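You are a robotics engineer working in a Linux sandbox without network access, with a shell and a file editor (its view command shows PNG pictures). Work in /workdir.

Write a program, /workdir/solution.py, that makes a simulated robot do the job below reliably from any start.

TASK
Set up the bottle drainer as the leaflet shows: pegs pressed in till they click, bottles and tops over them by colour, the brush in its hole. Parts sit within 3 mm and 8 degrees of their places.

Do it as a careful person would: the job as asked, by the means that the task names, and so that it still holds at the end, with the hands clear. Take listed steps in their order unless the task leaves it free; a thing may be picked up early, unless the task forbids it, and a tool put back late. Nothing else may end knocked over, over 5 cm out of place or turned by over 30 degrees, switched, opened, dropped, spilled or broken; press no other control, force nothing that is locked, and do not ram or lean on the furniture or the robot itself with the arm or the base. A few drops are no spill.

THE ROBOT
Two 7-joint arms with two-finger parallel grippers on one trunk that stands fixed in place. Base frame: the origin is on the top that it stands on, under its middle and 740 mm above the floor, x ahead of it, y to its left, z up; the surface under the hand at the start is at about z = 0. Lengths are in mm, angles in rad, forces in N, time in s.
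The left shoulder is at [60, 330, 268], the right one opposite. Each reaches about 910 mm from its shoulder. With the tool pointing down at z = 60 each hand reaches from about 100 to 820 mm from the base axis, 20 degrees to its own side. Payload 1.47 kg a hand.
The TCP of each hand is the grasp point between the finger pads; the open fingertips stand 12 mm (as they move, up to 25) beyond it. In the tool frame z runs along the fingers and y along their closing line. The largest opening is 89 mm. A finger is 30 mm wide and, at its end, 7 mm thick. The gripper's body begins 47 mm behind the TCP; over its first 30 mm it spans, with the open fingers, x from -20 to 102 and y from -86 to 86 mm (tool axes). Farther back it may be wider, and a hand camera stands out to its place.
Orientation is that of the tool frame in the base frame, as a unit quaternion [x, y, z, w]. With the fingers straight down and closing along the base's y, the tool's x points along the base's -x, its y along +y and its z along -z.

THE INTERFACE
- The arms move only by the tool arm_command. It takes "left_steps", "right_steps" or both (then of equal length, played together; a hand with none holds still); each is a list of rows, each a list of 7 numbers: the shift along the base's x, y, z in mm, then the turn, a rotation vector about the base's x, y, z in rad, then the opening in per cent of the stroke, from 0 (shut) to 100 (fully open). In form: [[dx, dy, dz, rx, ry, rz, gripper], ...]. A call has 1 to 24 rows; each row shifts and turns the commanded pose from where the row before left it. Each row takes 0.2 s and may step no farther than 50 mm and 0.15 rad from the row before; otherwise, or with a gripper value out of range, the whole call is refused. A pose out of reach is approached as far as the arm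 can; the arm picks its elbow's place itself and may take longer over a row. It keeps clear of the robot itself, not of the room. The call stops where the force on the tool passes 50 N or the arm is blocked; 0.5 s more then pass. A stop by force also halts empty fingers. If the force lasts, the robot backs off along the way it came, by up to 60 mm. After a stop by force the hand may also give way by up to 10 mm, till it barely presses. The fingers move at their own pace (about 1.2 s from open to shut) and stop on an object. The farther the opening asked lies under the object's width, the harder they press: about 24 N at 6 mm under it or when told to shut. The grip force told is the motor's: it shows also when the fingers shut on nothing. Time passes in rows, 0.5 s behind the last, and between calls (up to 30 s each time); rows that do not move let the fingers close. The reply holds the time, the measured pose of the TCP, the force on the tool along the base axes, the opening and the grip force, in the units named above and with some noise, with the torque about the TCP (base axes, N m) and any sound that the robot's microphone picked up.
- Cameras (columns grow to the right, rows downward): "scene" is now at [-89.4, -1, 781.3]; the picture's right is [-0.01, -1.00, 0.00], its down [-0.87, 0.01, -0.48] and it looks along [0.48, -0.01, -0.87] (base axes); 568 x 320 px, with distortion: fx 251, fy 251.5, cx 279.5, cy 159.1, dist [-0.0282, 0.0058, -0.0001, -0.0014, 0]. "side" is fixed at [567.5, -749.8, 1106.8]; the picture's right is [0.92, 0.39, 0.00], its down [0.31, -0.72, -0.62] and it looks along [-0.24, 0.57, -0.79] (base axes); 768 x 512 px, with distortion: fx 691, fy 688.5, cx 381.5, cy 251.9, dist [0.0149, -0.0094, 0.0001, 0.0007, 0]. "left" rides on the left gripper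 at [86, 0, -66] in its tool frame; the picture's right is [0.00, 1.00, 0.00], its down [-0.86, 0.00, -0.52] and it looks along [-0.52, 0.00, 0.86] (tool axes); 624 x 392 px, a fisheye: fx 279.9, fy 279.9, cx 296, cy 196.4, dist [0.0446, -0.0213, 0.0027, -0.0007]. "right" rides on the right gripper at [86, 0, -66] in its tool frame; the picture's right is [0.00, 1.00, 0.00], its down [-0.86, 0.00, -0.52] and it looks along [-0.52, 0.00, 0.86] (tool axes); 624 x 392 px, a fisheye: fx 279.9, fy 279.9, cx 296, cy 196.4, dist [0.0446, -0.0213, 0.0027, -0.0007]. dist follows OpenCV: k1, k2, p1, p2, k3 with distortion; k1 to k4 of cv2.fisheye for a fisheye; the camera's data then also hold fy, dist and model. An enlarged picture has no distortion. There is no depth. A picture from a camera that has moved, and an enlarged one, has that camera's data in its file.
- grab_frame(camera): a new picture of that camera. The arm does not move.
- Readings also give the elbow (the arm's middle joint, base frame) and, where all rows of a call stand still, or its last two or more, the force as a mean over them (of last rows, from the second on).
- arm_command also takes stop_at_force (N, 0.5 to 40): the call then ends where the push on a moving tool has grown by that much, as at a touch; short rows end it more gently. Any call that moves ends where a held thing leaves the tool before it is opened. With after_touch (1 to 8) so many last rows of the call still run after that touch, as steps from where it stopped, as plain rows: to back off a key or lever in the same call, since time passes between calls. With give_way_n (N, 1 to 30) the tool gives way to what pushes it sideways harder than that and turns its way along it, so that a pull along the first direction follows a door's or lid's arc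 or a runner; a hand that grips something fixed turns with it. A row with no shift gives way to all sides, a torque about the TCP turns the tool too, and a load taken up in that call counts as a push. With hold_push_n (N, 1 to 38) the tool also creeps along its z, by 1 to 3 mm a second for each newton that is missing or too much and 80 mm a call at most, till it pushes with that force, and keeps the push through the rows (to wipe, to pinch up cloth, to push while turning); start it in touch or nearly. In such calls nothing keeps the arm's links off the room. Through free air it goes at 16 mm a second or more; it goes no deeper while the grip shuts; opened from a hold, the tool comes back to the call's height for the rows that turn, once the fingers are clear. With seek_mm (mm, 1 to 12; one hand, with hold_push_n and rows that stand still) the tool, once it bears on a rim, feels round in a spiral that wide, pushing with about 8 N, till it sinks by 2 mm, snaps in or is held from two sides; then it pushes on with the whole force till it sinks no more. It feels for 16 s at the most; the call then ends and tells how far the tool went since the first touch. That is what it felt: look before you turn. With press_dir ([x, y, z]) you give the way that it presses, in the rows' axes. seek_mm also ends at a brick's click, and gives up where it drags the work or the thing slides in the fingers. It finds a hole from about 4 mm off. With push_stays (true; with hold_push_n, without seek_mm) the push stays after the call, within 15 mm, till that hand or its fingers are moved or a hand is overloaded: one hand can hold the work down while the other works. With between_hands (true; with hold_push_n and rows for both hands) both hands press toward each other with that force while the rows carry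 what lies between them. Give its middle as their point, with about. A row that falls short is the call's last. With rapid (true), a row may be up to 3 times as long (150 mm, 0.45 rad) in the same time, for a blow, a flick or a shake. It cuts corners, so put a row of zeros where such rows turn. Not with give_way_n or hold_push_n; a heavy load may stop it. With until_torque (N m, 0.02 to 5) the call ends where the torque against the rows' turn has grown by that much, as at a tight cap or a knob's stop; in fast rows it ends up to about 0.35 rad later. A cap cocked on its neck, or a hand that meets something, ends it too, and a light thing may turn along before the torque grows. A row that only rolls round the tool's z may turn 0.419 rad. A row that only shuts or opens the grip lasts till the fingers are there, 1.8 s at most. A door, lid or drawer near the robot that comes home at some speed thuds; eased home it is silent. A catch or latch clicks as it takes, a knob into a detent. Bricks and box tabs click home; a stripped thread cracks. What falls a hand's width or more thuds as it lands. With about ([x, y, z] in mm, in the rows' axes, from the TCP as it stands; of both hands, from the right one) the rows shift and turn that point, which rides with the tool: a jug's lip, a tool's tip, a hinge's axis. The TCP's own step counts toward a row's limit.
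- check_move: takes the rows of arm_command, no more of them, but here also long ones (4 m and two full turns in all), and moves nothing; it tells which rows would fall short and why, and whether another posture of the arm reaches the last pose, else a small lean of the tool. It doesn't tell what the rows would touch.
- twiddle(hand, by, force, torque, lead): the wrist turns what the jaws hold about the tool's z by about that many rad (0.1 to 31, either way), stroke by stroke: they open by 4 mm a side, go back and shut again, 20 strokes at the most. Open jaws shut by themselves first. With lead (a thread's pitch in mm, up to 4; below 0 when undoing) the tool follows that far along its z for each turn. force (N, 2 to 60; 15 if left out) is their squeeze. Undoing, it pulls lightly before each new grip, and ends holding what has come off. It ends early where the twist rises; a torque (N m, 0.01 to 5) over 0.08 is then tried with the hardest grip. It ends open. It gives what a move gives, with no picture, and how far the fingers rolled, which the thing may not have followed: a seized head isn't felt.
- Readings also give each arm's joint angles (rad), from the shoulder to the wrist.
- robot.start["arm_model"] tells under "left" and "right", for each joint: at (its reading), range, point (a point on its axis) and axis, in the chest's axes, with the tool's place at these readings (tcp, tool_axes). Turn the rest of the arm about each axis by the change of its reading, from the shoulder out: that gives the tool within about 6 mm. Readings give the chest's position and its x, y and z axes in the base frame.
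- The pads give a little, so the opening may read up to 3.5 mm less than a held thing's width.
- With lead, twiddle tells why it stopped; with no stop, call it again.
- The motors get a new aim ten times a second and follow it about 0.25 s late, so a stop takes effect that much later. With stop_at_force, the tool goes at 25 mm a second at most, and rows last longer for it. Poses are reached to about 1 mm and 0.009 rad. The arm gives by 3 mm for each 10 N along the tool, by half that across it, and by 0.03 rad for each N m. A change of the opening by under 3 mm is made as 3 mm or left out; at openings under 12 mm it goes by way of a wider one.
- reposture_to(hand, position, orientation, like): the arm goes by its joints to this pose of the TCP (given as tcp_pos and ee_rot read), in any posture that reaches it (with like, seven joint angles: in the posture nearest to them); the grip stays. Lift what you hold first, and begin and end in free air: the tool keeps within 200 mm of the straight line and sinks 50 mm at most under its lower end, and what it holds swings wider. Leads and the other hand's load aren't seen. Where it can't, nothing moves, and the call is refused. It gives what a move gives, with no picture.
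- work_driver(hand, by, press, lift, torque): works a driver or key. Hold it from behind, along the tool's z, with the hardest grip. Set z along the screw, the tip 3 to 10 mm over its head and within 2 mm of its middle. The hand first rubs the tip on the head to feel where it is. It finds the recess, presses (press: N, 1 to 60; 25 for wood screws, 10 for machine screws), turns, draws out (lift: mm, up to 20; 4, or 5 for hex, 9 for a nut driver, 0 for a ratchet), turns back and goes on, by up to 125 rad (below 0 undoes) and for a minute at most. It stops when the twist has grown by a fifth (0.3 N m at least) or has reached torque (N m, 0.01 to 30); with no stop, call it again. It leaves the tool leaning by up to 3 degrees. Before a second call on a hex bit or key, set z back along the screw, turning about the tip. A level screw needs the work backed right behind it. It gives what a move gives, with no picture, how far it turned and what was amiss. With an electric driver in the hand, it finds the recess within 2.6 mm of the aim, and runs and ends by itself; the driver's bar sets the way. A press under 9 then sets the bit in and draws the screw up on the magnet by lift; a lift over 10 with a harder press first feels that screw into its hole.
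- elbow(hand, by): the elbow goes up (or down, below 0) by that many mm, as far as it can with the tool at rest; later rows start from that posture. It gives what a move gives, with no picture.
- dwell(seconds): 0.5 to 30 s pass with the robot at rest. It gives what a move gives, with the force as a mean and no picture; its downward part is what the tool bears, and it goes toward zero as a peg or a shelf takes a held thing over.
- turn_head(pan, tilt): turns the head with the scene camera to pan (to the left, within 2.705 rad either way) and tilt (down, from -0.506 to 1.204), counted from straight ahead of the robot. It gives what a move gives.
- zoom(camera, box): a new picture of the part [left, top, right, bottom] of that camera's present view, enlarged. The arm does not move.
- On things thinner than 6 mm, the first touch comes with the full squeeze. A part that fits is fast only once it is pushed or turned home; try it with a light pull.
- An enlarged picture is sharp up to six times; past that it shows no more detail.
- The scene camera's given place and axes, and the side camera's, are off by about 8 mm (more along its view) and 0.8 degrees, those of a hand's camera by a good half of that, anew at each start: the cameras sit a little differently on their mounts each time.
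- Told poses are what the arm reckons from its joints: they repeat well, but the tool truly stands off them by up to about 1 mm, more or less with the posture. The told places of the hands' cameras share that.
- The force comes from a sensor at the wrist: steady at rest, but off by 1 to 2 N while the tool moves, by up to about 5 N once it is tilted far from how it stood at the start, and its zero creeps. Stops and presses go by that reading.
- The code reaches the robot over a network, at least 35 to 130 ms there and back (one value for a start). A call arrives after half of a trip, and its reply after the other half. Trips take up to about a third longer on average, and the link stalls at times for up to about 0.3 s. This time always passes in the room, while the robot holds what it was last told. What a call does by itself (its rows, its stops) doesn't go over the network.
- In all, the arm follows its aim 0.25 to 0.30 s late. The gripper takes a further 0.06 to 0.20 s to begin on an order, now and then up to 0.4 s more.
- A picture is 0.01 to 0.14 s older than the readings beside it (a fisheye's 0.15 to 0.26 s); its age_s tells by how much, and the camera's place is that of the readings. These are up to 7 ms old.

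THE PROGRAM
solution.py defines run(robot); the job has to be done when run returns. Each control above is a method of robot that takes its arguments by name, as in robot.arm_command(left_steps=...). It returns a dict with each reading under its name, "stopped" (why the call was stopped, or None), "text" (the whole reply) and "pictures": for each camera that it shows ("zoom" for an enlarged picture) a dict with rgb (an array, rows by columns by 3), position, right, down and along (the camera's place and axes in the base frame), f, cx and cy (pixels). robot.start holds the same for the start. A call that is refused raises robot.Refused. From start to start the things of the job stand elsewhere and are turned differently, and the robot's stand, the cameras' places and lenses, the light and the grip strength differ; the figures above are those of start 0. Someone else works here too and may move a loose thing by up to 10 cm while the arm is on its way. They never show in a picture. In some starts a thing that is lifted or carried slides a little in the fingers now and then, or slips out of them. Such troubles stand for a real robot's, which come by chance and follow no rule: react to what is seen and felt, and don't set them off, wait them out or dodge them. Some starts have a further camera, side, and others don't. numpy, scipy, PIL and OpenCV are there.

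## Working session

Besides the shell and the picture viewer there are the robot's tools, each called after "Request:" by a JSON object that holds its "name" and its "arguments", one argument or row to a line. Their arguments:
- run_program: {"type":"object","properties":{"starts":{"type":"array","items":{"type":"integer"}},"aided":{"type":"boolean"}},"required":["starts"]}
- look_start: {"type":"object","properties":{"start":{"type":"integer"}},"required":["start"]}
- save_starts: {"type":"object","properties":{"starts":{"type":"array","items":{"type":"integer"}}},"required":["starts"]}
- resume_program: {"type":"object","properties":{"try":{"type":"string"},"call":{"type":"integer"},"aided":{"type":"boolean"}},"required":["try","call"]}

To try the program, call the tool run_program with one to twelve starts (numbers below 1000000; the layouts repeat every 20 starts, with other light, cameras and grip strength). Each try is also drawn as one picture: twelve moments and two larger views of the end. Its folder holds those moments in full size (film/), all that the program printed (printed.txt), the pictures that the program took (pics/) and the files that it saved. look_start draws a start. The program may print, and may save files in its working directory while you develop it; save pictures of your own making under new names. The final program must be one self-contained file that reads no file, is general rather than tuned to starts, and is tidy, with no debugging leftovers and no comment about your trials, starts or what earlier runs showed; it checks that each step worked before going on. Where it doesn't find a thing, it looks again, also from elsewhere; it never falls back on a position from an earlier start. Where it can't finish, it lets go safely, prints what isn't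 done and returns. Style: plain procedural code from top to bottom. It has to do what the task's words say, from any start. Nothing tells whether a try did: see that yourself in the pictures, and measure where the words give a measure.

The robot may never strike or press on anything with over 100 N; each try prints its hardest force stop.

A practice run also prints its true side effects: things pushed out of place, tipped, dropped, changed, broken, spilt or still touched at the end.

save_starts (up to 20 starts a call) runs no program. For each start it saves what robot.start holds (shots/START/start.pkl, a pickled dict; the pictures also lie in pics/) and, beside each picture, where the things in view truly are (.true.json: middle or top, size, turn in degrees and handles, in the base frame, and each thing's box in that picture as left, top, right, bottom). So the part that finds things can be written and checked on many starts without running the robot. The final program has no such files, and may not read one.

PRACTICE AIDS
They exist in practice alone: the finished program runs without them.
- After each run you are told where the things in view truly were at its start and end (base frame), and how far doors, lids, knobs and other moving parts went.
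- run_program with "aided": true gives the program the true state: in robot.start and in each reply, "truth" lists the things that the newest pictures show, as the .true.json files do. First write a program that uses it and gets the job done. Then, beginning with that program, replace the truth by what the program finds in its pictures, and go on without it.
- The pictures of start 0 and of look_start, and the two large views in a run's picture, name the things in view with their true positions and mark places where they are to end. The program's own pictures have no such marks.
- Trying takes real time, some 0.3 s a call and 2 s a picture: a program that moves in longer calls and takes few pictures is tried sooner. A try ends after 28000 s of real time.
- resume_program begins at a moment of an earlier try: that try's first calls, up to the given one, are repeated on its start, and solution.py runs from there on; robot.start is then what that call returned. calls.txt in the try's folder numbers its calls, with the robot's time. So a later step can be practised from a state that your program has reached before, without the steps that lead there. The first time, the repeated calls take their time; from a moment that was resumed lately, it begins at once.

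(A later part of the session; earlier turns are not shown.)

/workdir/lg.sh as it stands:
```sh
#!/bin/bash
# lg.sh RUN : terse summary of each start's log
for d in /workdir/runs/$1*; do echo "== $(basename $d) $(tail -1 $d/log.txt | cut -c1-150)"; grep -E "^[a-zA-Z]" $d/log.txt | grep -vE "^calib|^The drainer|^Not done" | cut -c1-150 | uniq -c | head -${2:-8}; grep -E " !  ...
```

```bash
cd /workdir; ./lg.sh 023 8; grep -h -A1 "TEXT arm\|TEXT repos" runs/023*/log.txt | grep TEXT | cut -c1-200 | head; grep -B9 -A8 drag_out runs/023_start2[01]/log.txt | grep -v photo | cut -c19-260
```

```text
== 023_start20 Not done: short peg in hole 6, pink bottle, green bottle, blue bottle, pink top, green top, blue top, yellow brush
  615 #407   ! None stopped in row 4 (left hand): the force on the tool changed by as much as was asked; the c [258.4 361.9  40.2] [0.5 0.1 4.3]
  760 #494   ! None stopped in row 4 (left hand): the force on the tool changed by as much as was asked; the c [297.  358.7  41.9] [0.7 0.  3.2]
  805 #521   ! None stopped in row 6 (left hand): the force on the tool changed by as much as was asked; the c [304.3 358.6  42.2] [-0.3 -0.1  1. ]
  855 #554   ! None stopped in row 4 (left hand): the force on the tool changed by as much as was asked; the c [308.8 358.3  41.8] [-0.1  0.4  3.5]
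  901 #581   ! None stopped in row 5 (left hand): the force on the tool changed by as much as was asked; the c [316.4 357.8  41.9] [0.2 0.  3.3]
  949 #612   ! None stopped in row 9 (left hand): the force on the tool changed by as much as was asked; the c [333.9 356.4  42.1] [-0.7  0.1  0.8]
 1001 #645   ! None stopped in row 10 (left hand): the force on the tool changed by as much as was asked; the  [352.1 354.5  42. ] [-1.1  0.2  4. ]
 1207 #762   ! None stopped in row 8 (left hand): the force on the tool changed by as much as was asked; the c [390.3 350.7  41.8] [-0.3  0.2  0.6]
== 023_start21 The drainer is set up.
  555 #373   ! None stopped in row 9 (left hand): the force on the tool changed by as much as was asked; the c [251.2 362.8  40.2] [ 0.2 -0.1  4. ]
== 023_start25 The drainer is set up.
      5 blue bottle: the left hand does not get over that place
      1 pink top: the fingers did not shut on the top
  621 #458   ! snap stopped in row 1 (left hand): the force on the tool passed its limit at 50 N (the readings [309.5 131.1  77.4] [-0.4  0.3  2.1]
== 023_start33 Not done: short peg in hole 6, pink bottle, green bottle, blue bottle, pink top, green top, blue top, yellow brush
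     15 short peg in hole 6: the short peg is not where it was
  621 #413   ! snap stopped in row 1 (left hand): the force on the tool passed its limit at 50 N (the readings [ 194.8 -223.1   77.4] [0.5 0.4 1. ]
  756 #509   ! None stopped in row 6 (right hand): the force on the tool changed by as much as was asked; the  [241.2 160.8  41.8] [1.3 0.  1.9]
  615 #407   TEXT arm_command stopped in row 4 (left hand): the force on the tool changed by as much as was asked; the commanded pose now lies on the row's line, as far along as the tool got
  760 #494   TEXT arm_command stopped in row 4 (left hand): the force on the tool changed by as much as was asked; the commanded pose now lies on the row's line, as far along as the tool got
  805 #521   TEXT arm_command stopped in row 6 (left hand): the force on the tool changed by as much as was asked; the commanded pose now lies on the row's line, as far along as the tool got
  855 #554   TEXT arm_command stopped in row 4 (left hand): the force on the tool changed by as much as was asked; the commanded pose now lies on the row's line, as far along as the tool got
  901 #581   TEXT arm_command stopped in row 5 (left hand): the force on the tool changed by as much as was asked; the commanded pose now lies on the row's line, as far along as the tool got
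  949 #612   TEXT arm_command stopped in row 9 (left hand): the force on the tool changed by as much as was asked; the commanded pose now lies on the row's line, as far along as the tool got
 1001 #645   TEXT arm_command stopped in row 10 (left hand): the force on the tool changed by as much as was asked; the commanded pose now lies on the row's line, as far along as the tool got
 1207 #762   TEXT arm_command stopped in row 8 (left hand): the force on the tool changed by as much as was asked; the commanded pose now lies on the row's line, as far along as the tool got
 1305 #820   TEXT arm_command stopped in row 4 (left hand): the force on the tool changed by as much as was asked; the commanded pose now lies on the row's line, as far along as the tool got
 1354 #851   TEXT arm_command stopped in row 9 (left hand): the force on the tool changed by as much as was asked; the commanded pose now lies on the row's line, as far along as the tool got
og.txt-  581 #384 press_home (4) -> True
og.txt-  581 #384 fill (4) -> True
og.txt-  596 #392 close_look (pe short peg m[251.6 364.5  11. ] a[-94.  34.  -0.] s0.90,left,[253.6 359.4  41.9],yaw70/t-0,[253.6 359.4 169.1],[-0.  -0.4  0.1  2.6 -0.2  1.5  1.3]) -> pe short peg m[252.8 365.6  11. ] a[-94.  34.   1.] s0.93
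og.txt-  611 #401 descend (left,[254.7 360.5  46. ],yaw70/t-0) -> True
og.txt-  615 #406 feel 2.4:-1,-0,0 1.3:-0,0,0 -0.8:-0,0,0 -1.8:-1,0,0 -2.2:-2,-0,8 dxy [-0.3  0.4] 
og.txt-  615 #407   TEXT arm_command stopped in row 4 (left hand): the force on the tool changed by as much as was asked; the commanded pose now lies on the row's line, as far along as the tool got
og.txt-  615 #407   ! None stopped in row 4 (left hand): the force on the tool changed by as much as was asked; the c [258.4 361.9  40.2] [0.5 0.1 4.3]
og.txt:  621 #411 drag_out (pe short peg m[251.6 364.5  11. ] a[-94.  34.  -0.] s0.90) -> True
og.txt-        tray m[353.8 288.1   0. ] a[   4. -100.    0.] s1.00
og.txt-  630 #417 look_at ([276.8 365.6   0. ],0) missing []
og.txt-  647 #425 close_look (pe short peg m[256.5 366.9  10.9] a[-94.  35.   0.] s0.89,left,[259.5 364.6  41.9],yaw69/t0,[259.5 364.6 169.1],[-0.  -0.4  0.1  2.6 -0.2  1.5  1.3]) -> pe short peg m[257.3 366.2  10.9] a[-94.  34.   1.] s0.93
og.txt-  659 #431 descend (left,[260.2 363.9  45.9],yaw69/t0) -> True
og.txt-  663 #436 feel 3.1:-0,0,0 1.8:-0,0,0 0.0:-0,0,0 -1.1:-1,0,0 -1.9:-2,-0,7 dxy [ 0.5 -0.4] 
og.txt:  670 #440 drag_out (pe short peg m[256.5 366.9  10.9] a[-94.  35.   0.] s0.89) -> True
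og.txt-  679 #446 find_plate ({},tray,[355.  287.7   0. ],120) ->  tray m[373.3 282.8   0. ] a[   2. -100.    0.] s0.99
og.txt-        tray m[373.3 282.8   0. ] a[   2. -100.    0.] s0.99
og.txt-  679 #446 look_at ([280.4 360.    0. ],0) missing []
og.txt-  697 #454 close_look (pe short peg m[277.2 363.3  11. ] a[-93.  36.   0.] s0.89,left,[280.1 360.9  42. ],yaw69/t0,[280.1 360.9 169.1],[-0.  -0.3  0.1  2.5 -0.2  1.5  1.3]) -> pe short peg m[277.8 363.   11. ] a[-93.  36.   1.] s0.93
og.txt-  710 #461 descend (left,[280.7 360.5  46. ],yaw69/t0) -> True
og.txt-  713 #465 feel 2.3:-0,0,0 0.8:-0,0,0 -0.8:-0,0,0 -1.7:-0,0,3 dxy [-0.4  0.1] 
og.txt:  719 #469 drag_out (pe short peg m[277.2 363.3  11. ] a[-93.  36.   0.] s0.89) -> True
og.txt-  728 #475 find_plate ({},tray,[373.6 282.4   0. ],120) ->  tray m[389.8 277.5   0. ] a[  -0. -100.    0.] s0.99
og.txt-        tray m[389.8 277.5   0. ] a[  -0. -100.    0.] s0.99
og.txt-  728 #475 look_at ([299.1 357.3   0. ],0) missing []
og.txt-  745 #483 close_look (pe short peg m[295.8 360.3  11. ] a[-92.  39.  -0.] s0.88,left,[291.6 360.3  43.2],yaw67/t-0,[291.6 360.3 170.3],[-0.1 -0.5  0.   2.7 -0.1  1.3  1.2]) -> pe short peg m[296.3 360.   11. ] a[-92.  38.   1.] s0.93
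og.txt-  757 #489 descend (left,[292.1 360.   47.2],yaw67/t-0) -> True
og.txt-  760 #493 feel 2.2:-0,0,0 -0.3:-1,0,0 -1.2:-1,0,1 -1.3:-2,0,4 dxy [ 0.  -0.1] 
og.txt-  760 #494   TEXT arm_command stopped in row 4 (left hand): the force on the tool changed by as much as was asked; the commanded pose now lies on the row's line, as far along as the tool got
og.txt-  760 #494   ! None stopped in row 4 (left hand): the force on the tool changed by as much as was asked; the c [297.  358.7  41.9] [0.7 0.  3.2]
og.txt:  766 #498 drag_out (pe short peg m[295.8 360.3  11. ] a[-92.  39.  -0.] s0.88) -> True
og.txt-        tray m[393.8 276.1   0. ] a[  -1. -100.    0.] s0.98
og.txt-  775 #504 look_at ([319.5 353.7   0. ],0) missing []
og.txt-  792 #512 close_look (pe short peg m[300.6 359.8  11. ] a[-92.  40.  -0.] s0.89,left,[296.3 359.7  43.2],yaw67/t-0,[296.3 359.7 170.3],[-0.1 -0.5  0.   2.7 -0.1  1.3  1.2]) -> pe short peg m[301.1 359.3  11. ] a[-92.  39.   1.] s0.92
og.txt-  802 #516 descend (left,[296.8 359.2  47.3],yaw67/t-0) -> True
og.txt-  805 #520 feel 2.6:-1,0,1 1.3:-1,0,0 -1.0:-1,0,1 -1.4:-0,1,2 dxy [ 0.3 -0. ] 
og.txt-  805 #521   TEXT arm_command stopped in row 6 (left hand): the force on the tool changed by as much as was asked; the commanded pose now lies on the row's line, as far along as the tool got
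og.txt-  805 #521   ! None stopped in row 6 (left hand): the force on the tool changed by as much as was asked; the c [304.3 358.6  42.2] [-0.3 -0.1  1. ]
og.txt:  811 #525 drag_out (pe short peg m[300.6 359.8  11. ] a[-92.  40.  -0.] s0.89) -> True
og.txt-        tray m[401.5 275.6   0. ] a[  -1. -100.    0.] s0.99
og.txt-  821 #531 look_at ([324.2 353.    0. ],0) missing []
og.txt-  837 #539 close_look (pe short peg m[308.3 359.3  11. ] a[-92.  40.  -0.] s0.91,left,[304.1 359.2  43.2],yaw67/t-0,[304.1 359.2 170.3],[-0.1 -0.5  0.   2.6 -0.1  1.3  1.2]) -> pe short peg m[308.7 358.9  11. ] a[-92.  39.   1.] s0.93
og.txt-  851 #548 descend (left,[304.4 358.8  47.2],yaw67/t-0) -> True
og.txt-  855 #553 feel 3.6:-1,1,1 1.4:-1,1,0 0.4:-0,0,0 -1.3:-1,1,2 -1.3:-2,1,4 dxy [-0.8 -0.2] 
og.txt-  855 #554   TEXT arm_command stopped in row 4 (left hand): the force on the tool changed by as much as was asked; the commanded pose now lies on the row's line, as far along as the tool got
og.txt-  855 #554   ! None stopped in row 4 (left hand): the force on the tool changed by as much as was asked; the c [308.8 358.3  41.8] [-0.1  0.4  3.5]
og.txt:  861 #558 drag_out (pe short peg m[308.3 359.3  11. ] a[-92.  40.  -0.] s0.91) -> True
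og.txt-        tray m[406.6 275.1   0. ] a[  -1. -100.    0.] s0.98
og.txt-  870 #564 look_at ([331.8 352.7   0. ],0) missing []
og.txt-  887 #572 close_look (pe short peg m[313.3 358.9  11. ] a[-92.  40.   0.] s0.90,left,[309.  358.8  43.2],yaw67/t0,[309.  358.8 170.3],[-0.1 -0.5  0.1  2.6 -0.1  1.3  1.2]) -> pe short peg m[313.6 358.5  11. ] a[-92.  39.   1.] s0.92
og.txt-  898 #576 descend (left,[309.3 358.4  47.2],yaw67/t0) -> True
og.txt-  901 #580 feel 2.2:-1,0,0 0.4:-1,0,0 -0.8:-1,0,0 -1.4:-2,0,5 dxy [ 0.3 -0.2] 
og.txt-  901 #581   TEXT arm_command stopped in row 5 (left hand): the force on the tool changed by as much as was asked; the commanded pose now lies on the row's line, as far along as the tool got
og.txt-  901 #581   ! None stopped in row 5 (left hand): the force on the tool changed by as much as was asked; the c [316.4 357.8  41.9] [0.2 0.  3.3]
og.txt:  907 #585 drag_out (pe short peg m[313.3 358.9  11. ] a[-92.  40.   0.] s0.90) -> True
og.txt-        tray m[413.3 275.2   0. ] a[  -1. -100.    0.] s0.99
og.txt-  916 #591 look_at ([336.8 352.3   0. ],0) missing []
og.txt-  932 #599 close_look (pe short peg m[319.9 358.7  11. ] a[-92.  39.  -0.] s0.90,left,[315.6 358.6  43.2],yaw67/t0,[315.6 358.6 170.3],[-0.1 -0.4  0.1  2.6 -0.1  1.2  1.2]) -> pe short peg m[320.3 358.3  11. ] a[-92.  39.   1.] s0.93
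og.txt-  946 #607 descend (left,[316.  358.3  47.2],yaw67/t0) -> True
og.txt-  949 #611 feel 2.9:-0,0,0 0.4:-1,0,0 -0.3:-1,0,1 -1.3:-2,0,3 dxy [0.1 0.1] 
og.txt-  949 #612   TEXT arm_command stopped in row 9 (left hand): the force on the tool changed by as much as was asked; the commanded pose now lies on the row's line, as far along as the tool got
og.txt-  949 #612   ! None stopped in row 9 (left hand): the force on the tool changed by as much as was asked; the c [333.9 356.4  42.1] [-0.7  0.1  0.8]
og.txt:  956 #616 drag_out (pe short peg m[319.9 358.7  11. ] a[-92.  39.  -0.] s0.90) -> True
og.txt-  965 #622 find_plate ({},tray,[413.6 275.    0. ],120) ->  tray m[428.4 274.2   0. ] a[  -1. -100.    0.] s1.00
og.txt-        tray m[428.4 274.2   0. ] a[  -1. -100.    0.] s1.00
og.txt-  965 #622 look_at ([343.4 352.1   0. ],0) missing []
og.txt-  982 #630 close_look (pe short peg m[335.  357.4  11. ] a[-92.  39.  -0.] s0.91,left,[330.8 357.3  43.2],yaw67/t-0,[330.8 357.3 170.3],[-0.1 -0.4  0.1  2.6 -0.1  1.2  1.2]) -> pe short peg m[335.4 357.1  11. ] a[-92.  39.   1.] s0.93
og.txt-  997 #639 descend (left,[331.2 357.   47.2],yaw67/t-0) -> True
og.txt- 1001 #644 feel 2.4:-1,0,0 1.5:-0,0,0 0.4:-1,0,0 -1.3:-1,0,2 -1.4:-2,0,6 dxy [ 0.  -0.4] 
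og.txt- 1001 #645   TEXT arm_command stopped in row 10 (left hand): the force on the tool changed by as much as was asked; the commanded pose now lies on the row's line, as far along as the tool got
og.txt- 1001 #645   ! None stopped in row 10 (left hand): the force on the tool changed by as much as was asked; the  [352.1 354.5  42. ] [-1.1  0.2  4. ]
og.txt: 1008 #649 drag_out (pe short peg m[335.  357.4  11. ] a[-92.  39.  -0.] s0.91) -> True
og.txt- 1017 #655 find_plate ({},tray,[428.9 274.    0. ],120) ->  tray m[451.1 272.7   0. ] a[  -0. -100.    0.] s0.99
og.txt-        tray m[451.1 272.7   0. ] a[  -0. -100.    0.] s0.99
og.txt- 1017 #655 look_at ([358.6 350.8   0. ],0) missing [('brush', 'yellow')]
og.txt- 1028 #661 look_at ([310. 320.   0.],0) missing [('brush', 'yellow')]

og.txt- 1118 #709 look_at ([330.   0.   0.],0) missing [('brush', 'yellow')]
og.txt- 1130 #716 look_at ([500. 400.   0.],0) missing []
og.txt- 1144 #723 close_look (pe short peg m[356.1 355.4  10.9] a[-92.  39.  -0.] s0.91,left,[351.8 355.4  43.2],yaw67/t-0,[351.8 355.4 170.3],[-0.1 -0.3  0.   2.5 -0.1  1.2  1.2]) -> pe short peg m[356.8 355.   11. ] a[-92.  39.   1.] s0.93
og.txt- 1155 #728 descend (left,[352.6 355.   47.2],yaw67/t-0) -> True
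og.txt- 1159 #733 feel 2.5:-0,0,1 1.4:-0,0,0 -1.1:-0,1,0 -1.5:-1,0,2 -1.5:-2,0,7 dxy [0.9 0.2] 
og.txt: 1165 #737 drag_out (pe short peg m[356.1 355.4  10.9] a[-92.  39.  -0.] s0.91) -> True
og.txt- 1174 #743 find_plate ({},tray,[451.5 272.5   0. ],120) ->  tray m[474.4 271.    0. ] a[   0. -100.    0.] s0.99
og.txt-        tray m[474.4 271.    0. ] a[   0. -100.    0.] s0.99
og.txt- 1174 #743 look_at ([380.  348.8   0. ],0) missing []
og.txt- 1192 #751 close_look (pe short peg m[379.4 353.   11. ] a[-92.  39.   0.] s0.91,left,[375.2 353.   43.2],yaw67/t0,[375.2 353.  170.3],[-0.  -0.2  0.   2.4 -0.1  1.2  1.2]) -> pe short peg m[380.  352.7  11. ] a[-92.  39.   1.] s0.93
og.txt- 1204 #757 descend (left,[375.8 352.7  47.2],yaw67/t0) -> True
og.txt- 1207 #761 feel 3.3:-1,0,0 0.9:-1,1,0 0.1:-1,0,0 -1.2:1,0,2 dxy [ 0.5 -0.2] 
og.txt- 1207 #762   TEXT arm_command stopped in row 8 (left hand): the force on the tool changed by as much as was asked; the commanded pose now lies on the row's line, as far along as the tool got
og.txt- 1207 #762   ! None stopped in row 8 (left hand): the force on the tool changed by as much as was asked; the c [390.3 350.7  41.8] [-0.3  0.2  0.6]
og.txt: 1213 #765 drag_out (pe short peg m[379.4 353.   11. ] a[-92.  39.   0.] s0.91) -> True
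og.txt- 1222 #771 find_plate ({},tray,[475.  270.6   0. ],120) ->  tray m[485.8 270.1   0. ] a[   1. -100.    0.] s0.99
og.txt-        tray m[485.8 270.1   0. ] a[   1. -100.    0.] s0.99
og.txt- 1222 #771 look_at ([403.2 346.5   0. ],0) missing []
og.txt- 1240 #779 close_look (pe short peg m[390.2 351.7  11. ] a[-92.  39.   0.] s0.91,left,[386.  351.7  43.2],yaw67/t-0,[386.  351.7 170.3],[-0.  -0.2  0.   2.4 -0.1  1.2  1.2]) -> pe short peg m[390.7 351.5  11. ] a[-92.  39.   1.] s0.93
og.txt- 1251 #783 descend (left,[386.5 351.5  47.2],yaw67/t-0) -> True
og.txt- 1255 #788 feel 2.7:-0,1,0 0.6:-0,1,0 -0.3:-0,1,0 -1.3:-0,1,1 -1.4:-2,0,6 dxy [0.6 0. ] 
og.txt: 1261 #792 drag_out (pe short peg m[390.2 351.7  11. ] a[-92.  39.   0.] s0.91) -> True
og.txt- 1270 #798 find_plate ({},tray,[486.2 270.1   0. ],120) ->  tray m[509.3 268.7   0. ] a[   1. -100.    0.] s0.98
og.txt-        tray m[509.3 268.7   0. ] a[   1. -100.    0.] s0.98
og.txt- 1270 #798 look_at ([413.9 345.3   0. ],0) missing []
og.txt- 1287 #806 close_look (pe short peg m[413.5 349.7  11. ] a[-92.  38.   0.] s0.90,left,[408.8 349.9  42.2],yaw67/t0,[408.8 349.9 169.4],[-0.1 -0.3 -0.   2.6 -0.   0.9  1.1]) -> pe short peg m[413.7 349.3  11. ] a[-92.  39.   1.] s0.94
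og.txt- 1302 #815 descend (left,[409.  349.5  46.3],yaw67/t0) -> True
og.txt- 1305 #819 feel 2.1:-0,1,0 1.2:-0,0,0 -0.4:-0,1,-0 -0.5:-1,0,3 dxy [0.1 0.3] 
og.txt- 1305 #820   TEXT arm_command stopped in row 4 (left hand): the force on the tool changed by as much as was asked; the commanded pose now lies on the row's line, as far along as the tool got
og.txt- 1305 #820   ! None stopped in row 4 (left hand): the force on the tool changed by as much as was asked; the c [415.5 348.9  41.7] [0.6 0.6 2.5]
og.txt: 1311 #824 drag_out (pe short peg m[413.5 349.7  11. ] a[-92.  38.   0.] s0.90) -> True
og.txt-        tray m[514.1 268.    0. ] a[   1. -100.    0.] s0.96
og.txt- 1320 #830 look_at ([436.9 343.1   0. ],0) missing []
og.txt- 1337 #838 close_look (pe short peg m[418.6 349.4  11. ] a[-92.  39.  -0.] s0.91,left,[413.9 349.6  42.3],yaw67/t0,[413.9 349.6 169.4],[-0.1 -0.3 -0.   2.5 -0.   0.9  1.1]) -> pe short peg m[419.1 349.   11. ] a[-92.  39.   1.] s0.94
og.txt- 1352 #847 descend (left,[414.4 349.3  46.2],yaw67/t0) -> True
og.txt- 1354 #850 feel 2.3:-0,0,0 1.0:-1,0,0 -0.8:-1,0,3 dxy [-0.6 -0.4] 
og.txt- 1354 #851   TEXT arm_command stopped in row 9 (left hand): the force on the tool changed by as much as was asked; the commanded pose now lies on the row's line, as far along as the tool got
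og.txt- 1354 #851   ! None stopped in row 9 (left hand): the force on the tool changed by as much as was asked; the c [429.7 346.2  41.7] [-0.9  0.3  2.2]
og.txt: 1360 #854 drag_out (pe short peg m[418.6 349.4  11. ] a[-92.  39.  -0.] s0.91) -> True
og.txt-        tray m[519.4 267.5   0. ] a[   0. -100.    0.] s0.96
og.txt- 1370 #860 look_at ([442.2 342.8   0. ],0) missing []
og.txt- 1386 #868 close_look (pe short peg m[424.  349.5  11. ] a[-92.  39.  -0.] s0.91,left,[419.4 349.8  42.2],yaw67/t0,[419.4 349.8 169.4],[-0.1 -0.3 -0.   2.5 -0.   0.9  1.1]) -> pe short peg m[424.5 349.3  11. ] a[-92.  39.   1.] s0.95
og.txt- 1400 #876 descend (left,[419.8 349.7  46.2],yaw67/t0) -> True
og.txt- 1403 #880 feel 2.7:-0,1,-0 1.3:-0,1,0 -0.3:-0,0,0 -0.5:-1,1,2 dxy [ 0.2 -0.3] 
og.txt- 1403 #881   TEXT arm_command stopped in row 5 (left hand): the force on the tool changed by as much as was asked; the commanded pose now lies on the row's line, as far along as the tool got
og.txt- 1403 #881   ! None stopped in row 5 (left hand): the force on the tool changed by as much as was asked; the c [425.3 349.   41.8] [-0.1  0.9  2.7]
og.txt: 1409 #885 drag_out (pe short peg m[424.  349.5  11. ] a[-92.  39.  -0.] s0.91) -> True
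og.txt-        tray m[525.3 267.    0. ] a[   0. -100.    0.] s0.98
og.txt- 1419 #891 look_at ([445.7 343.7   0. ],0) missing []
og.txt- 1436 #899 close_look (pe short peg m[430.3 349.7  11. ] a[-92.  40.  -0.] s0.91,left,[425.6 349.9  42.3],yaw67/t0,[425.6 349.9 169.4],[-0.1 -0.3 -0.   2.5 -0.   0.9  1.1]) -> pe short peg m[430.5 349.3  11. ] a[-92.  40.   1.] s0.95
og.txt- 1448 #906 descend (left,[425.9 349.6  46.2],yaw67/t0) -> True
og.txt- 1452 #910 feel 3.2:-0,1,0 1.3:-0,0,1 0.2:-0,0,0 -0.5:-1,1,2 dxy [-0.1  0.2] 
og.txt- 1452 #911   TEXT arm_command stopped in row 6 (left hand): the force on the tool changed by as much as was asked; the commanded pose now lies on the row's line, as far along as the tool got
og.txt- 1452 #911   ! None stopped in row 6 (left hand): the force on the tool changed by as much as was asked; the c [434.3 348.2  41.7] [0.  0.3 1.1]
og.txt: 1458 #915 drag_out (pe short peg m[430.3 349.7  11. ] a[-92.  40.  -0.] s0.91) -> True
og.txt- 1458 #915 fill (5) -> False
og.txt- 1465 #918 reposture (left,[150. 540. 380.],yaw-109/t0,[-0.1 -1.  -0.5  2.2 -0.4  1.9 -2.4]) -> None
og.txt-Not done: short peg in hole 6, pink bottle, green bottle, blue bottle, pink top, green top, blue top, yellow brush

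og.txt-  448 #312 lower (left,pe short peg m[341.3  71.8  33. ] a[  0.   0. 100.] s0.00,True) -> 0.0
og.txt-  454 #316 let_go (left) -> pe short peg m[340.1  72.8  33.4] a[  1.  -1. 100.] s0.00
og.txt-  454 #316 install (left,4) -> True
og.txt-  454 #316 fill (4) -> True
og.txt-  468 #323 close_look (pe short peg m[256.6 357.5  11. ] a[-70.  71.   0.] s0.89,left,[261.4 357.2  41.9],yaw45/t-0,[261.4 357.2 169.1],[ 0.1 -0.4  0.1  2.7 -0.3  1.4  1.1]) -> pe short peg m[255.6 356.3  11. ] a[-71.  70.   1.] s0.92
og.txt-  483 #332 descend (left,[260.4 356.   45.9],yaw45/t-0) -> True
og.txt-  487 #336 feel 2.0:0,-1,0 1.0:0,-0,0 -0.4:0,-1,0 -1.8:-0,-1,3 dxy [ 0.5 -0.4] 
og.txt:  492 #339 drag_out (pe short peg m[256.6 357.5  11. ] a[-70.  71.   0.] s0.89) -> True
og.txt-  502 #345 look_at ([234.8 368.3   0. ],0) missing []
og.txt-  502 #345 PLAN pe short peg m[260.2 361.9  10.9] a[ 82. -57.  -0.] s0.70 left cost 6.0 w49 pick ([261.2 363.3  32.8],yaw-125/t40) place ([403.3 272.1  32.8],yaw60/t40) station pe short peg m[404.1 273.5  10.9] a[-87.  50.   0.] s0.70
og.txt-  521 #353 close_look (pe short peg m[260.2 361.9  10.9] a[ 82. -57.  -0.] s0.70,left,[261.2 363.3  32.8],yaw-125/t40,[261.2 363.3 152.1],[-0.4 -0.3 -0.1  2.6  0.3  1.5 -2.8]) -> None
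og.txt-  521 #353 take (pe short peg m[260.2 361.9  10.9] a[ 82. -57.  -0.] s0.70,{}) -> False
og.txt-  537 #360 close_look (pe short peg m[259.4 362.5  10.9] a[-77.  64.   1.] s0.86,left,[265.4 364.1  41.9],yaw50/t-0,[265.4 364.1 169.1],[ 0.  -0.4  0.1  2.6 -0.3  1.4  1.1]) -> pe short peg m[259.5 362.5  11. ] a[-77.  64.   1.] s0.82
og.txt-  550 #367 descend (left,[265.4 364.1  45.9],yaw50/t-0) -> True
og.txt-  555 #372 feel 2.8:0,-1,0 0.6:0,-1,0 -0.5:0,-1,0 -1.8:-0,-1,1 -2.0:-1,-0,7 dxy [-0.  -0.1] 
og.txt-  555 #373   TEXT arm_command stopped in row 9 (left hand): the force on the tool changed by as much as was asked; the commanded pose now lies on the row's line, as far along as the tool got
og.txt-  555 #373   ! None stopped in row 9 (left hand): the force on the tool changed by as much as was asked; the c [251.2 362.8  40.2] [ 0.2 -0.1  4. ]
og.txt:  562 #377 drag_out (pe short peg m[259.4 362.5  10.9] a[-77.  64.   1.] s0.86) -> True
og.txt-  572 #383 look_at ([236.3 368.7   0. ],0) missing []
og.txt-  572 #383 PLAN pe short peg m[245.5 364.9  11. ] a[-77.  64.   0.] s0.77 right cost 16.1 w49 pick ([248.2 368.   32.8],yaw-130/t-23) place ([405.9 277.1  32.7],yaw-120/t-23) station pe short peg m[403.9 273.6  10.9] a[-87.  50.   0.] 
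og.txt-  581 #385 reposture (left,[150. 540. 380.],yaw-109/t0,[-0.1 -1.  -0.5  2.2 -0.4  1.9 -2.4]) -> None
og.txt-  596 #392 close_look (pe short peg m[245.5 364.9  11. ] a[-77.  64.   0.] s0.77,right,[248.2 368.   32.8],yaw-130/t-23,[248.2 368.  151.9],[ 1.4  0.7 -0.   1.4 -0.2  0.7 -2.5]) -> pe short peg m[245.8 362.8  10.9] a[-76.  65.   0.] s0
```

```bash
cd /workdir && ls && wc -l src/*.py
```

```text
__pycache__
ba.py
build.sh
dev.py
e1.py
e2.py
e3.py
e4.py
ed.py
lg.sh
lib0.py
mont.py
pics
py
runs
shots
show.py
solution.py
src
start0
t1.py
t10.py
t11.py
t12.py
t2.py
t3.py
t4.py
t5.py
t6.py
t7.py
t8.py
t9.py
tmp
  218 src/a_head.py
   76 src/b_camera.py
  171 src/c_motion.py
  141 src/d_fit.py
  167 src/e_find.py
  348 src/f_plan.py
  155 src/g_look.py
  210 src/h_hands.py
  189 src/i_job.py
    5 src/x1.py
    3 src/x2.py
   30 src/x5.py
    9 src/x6.py
   38 src/x7.py
   27 src/x8.py
    8 src/x9.py
   81 src/x_dbg.py
   32 src/x_exp.py
   14 src/x_res.py
 1922 total
```

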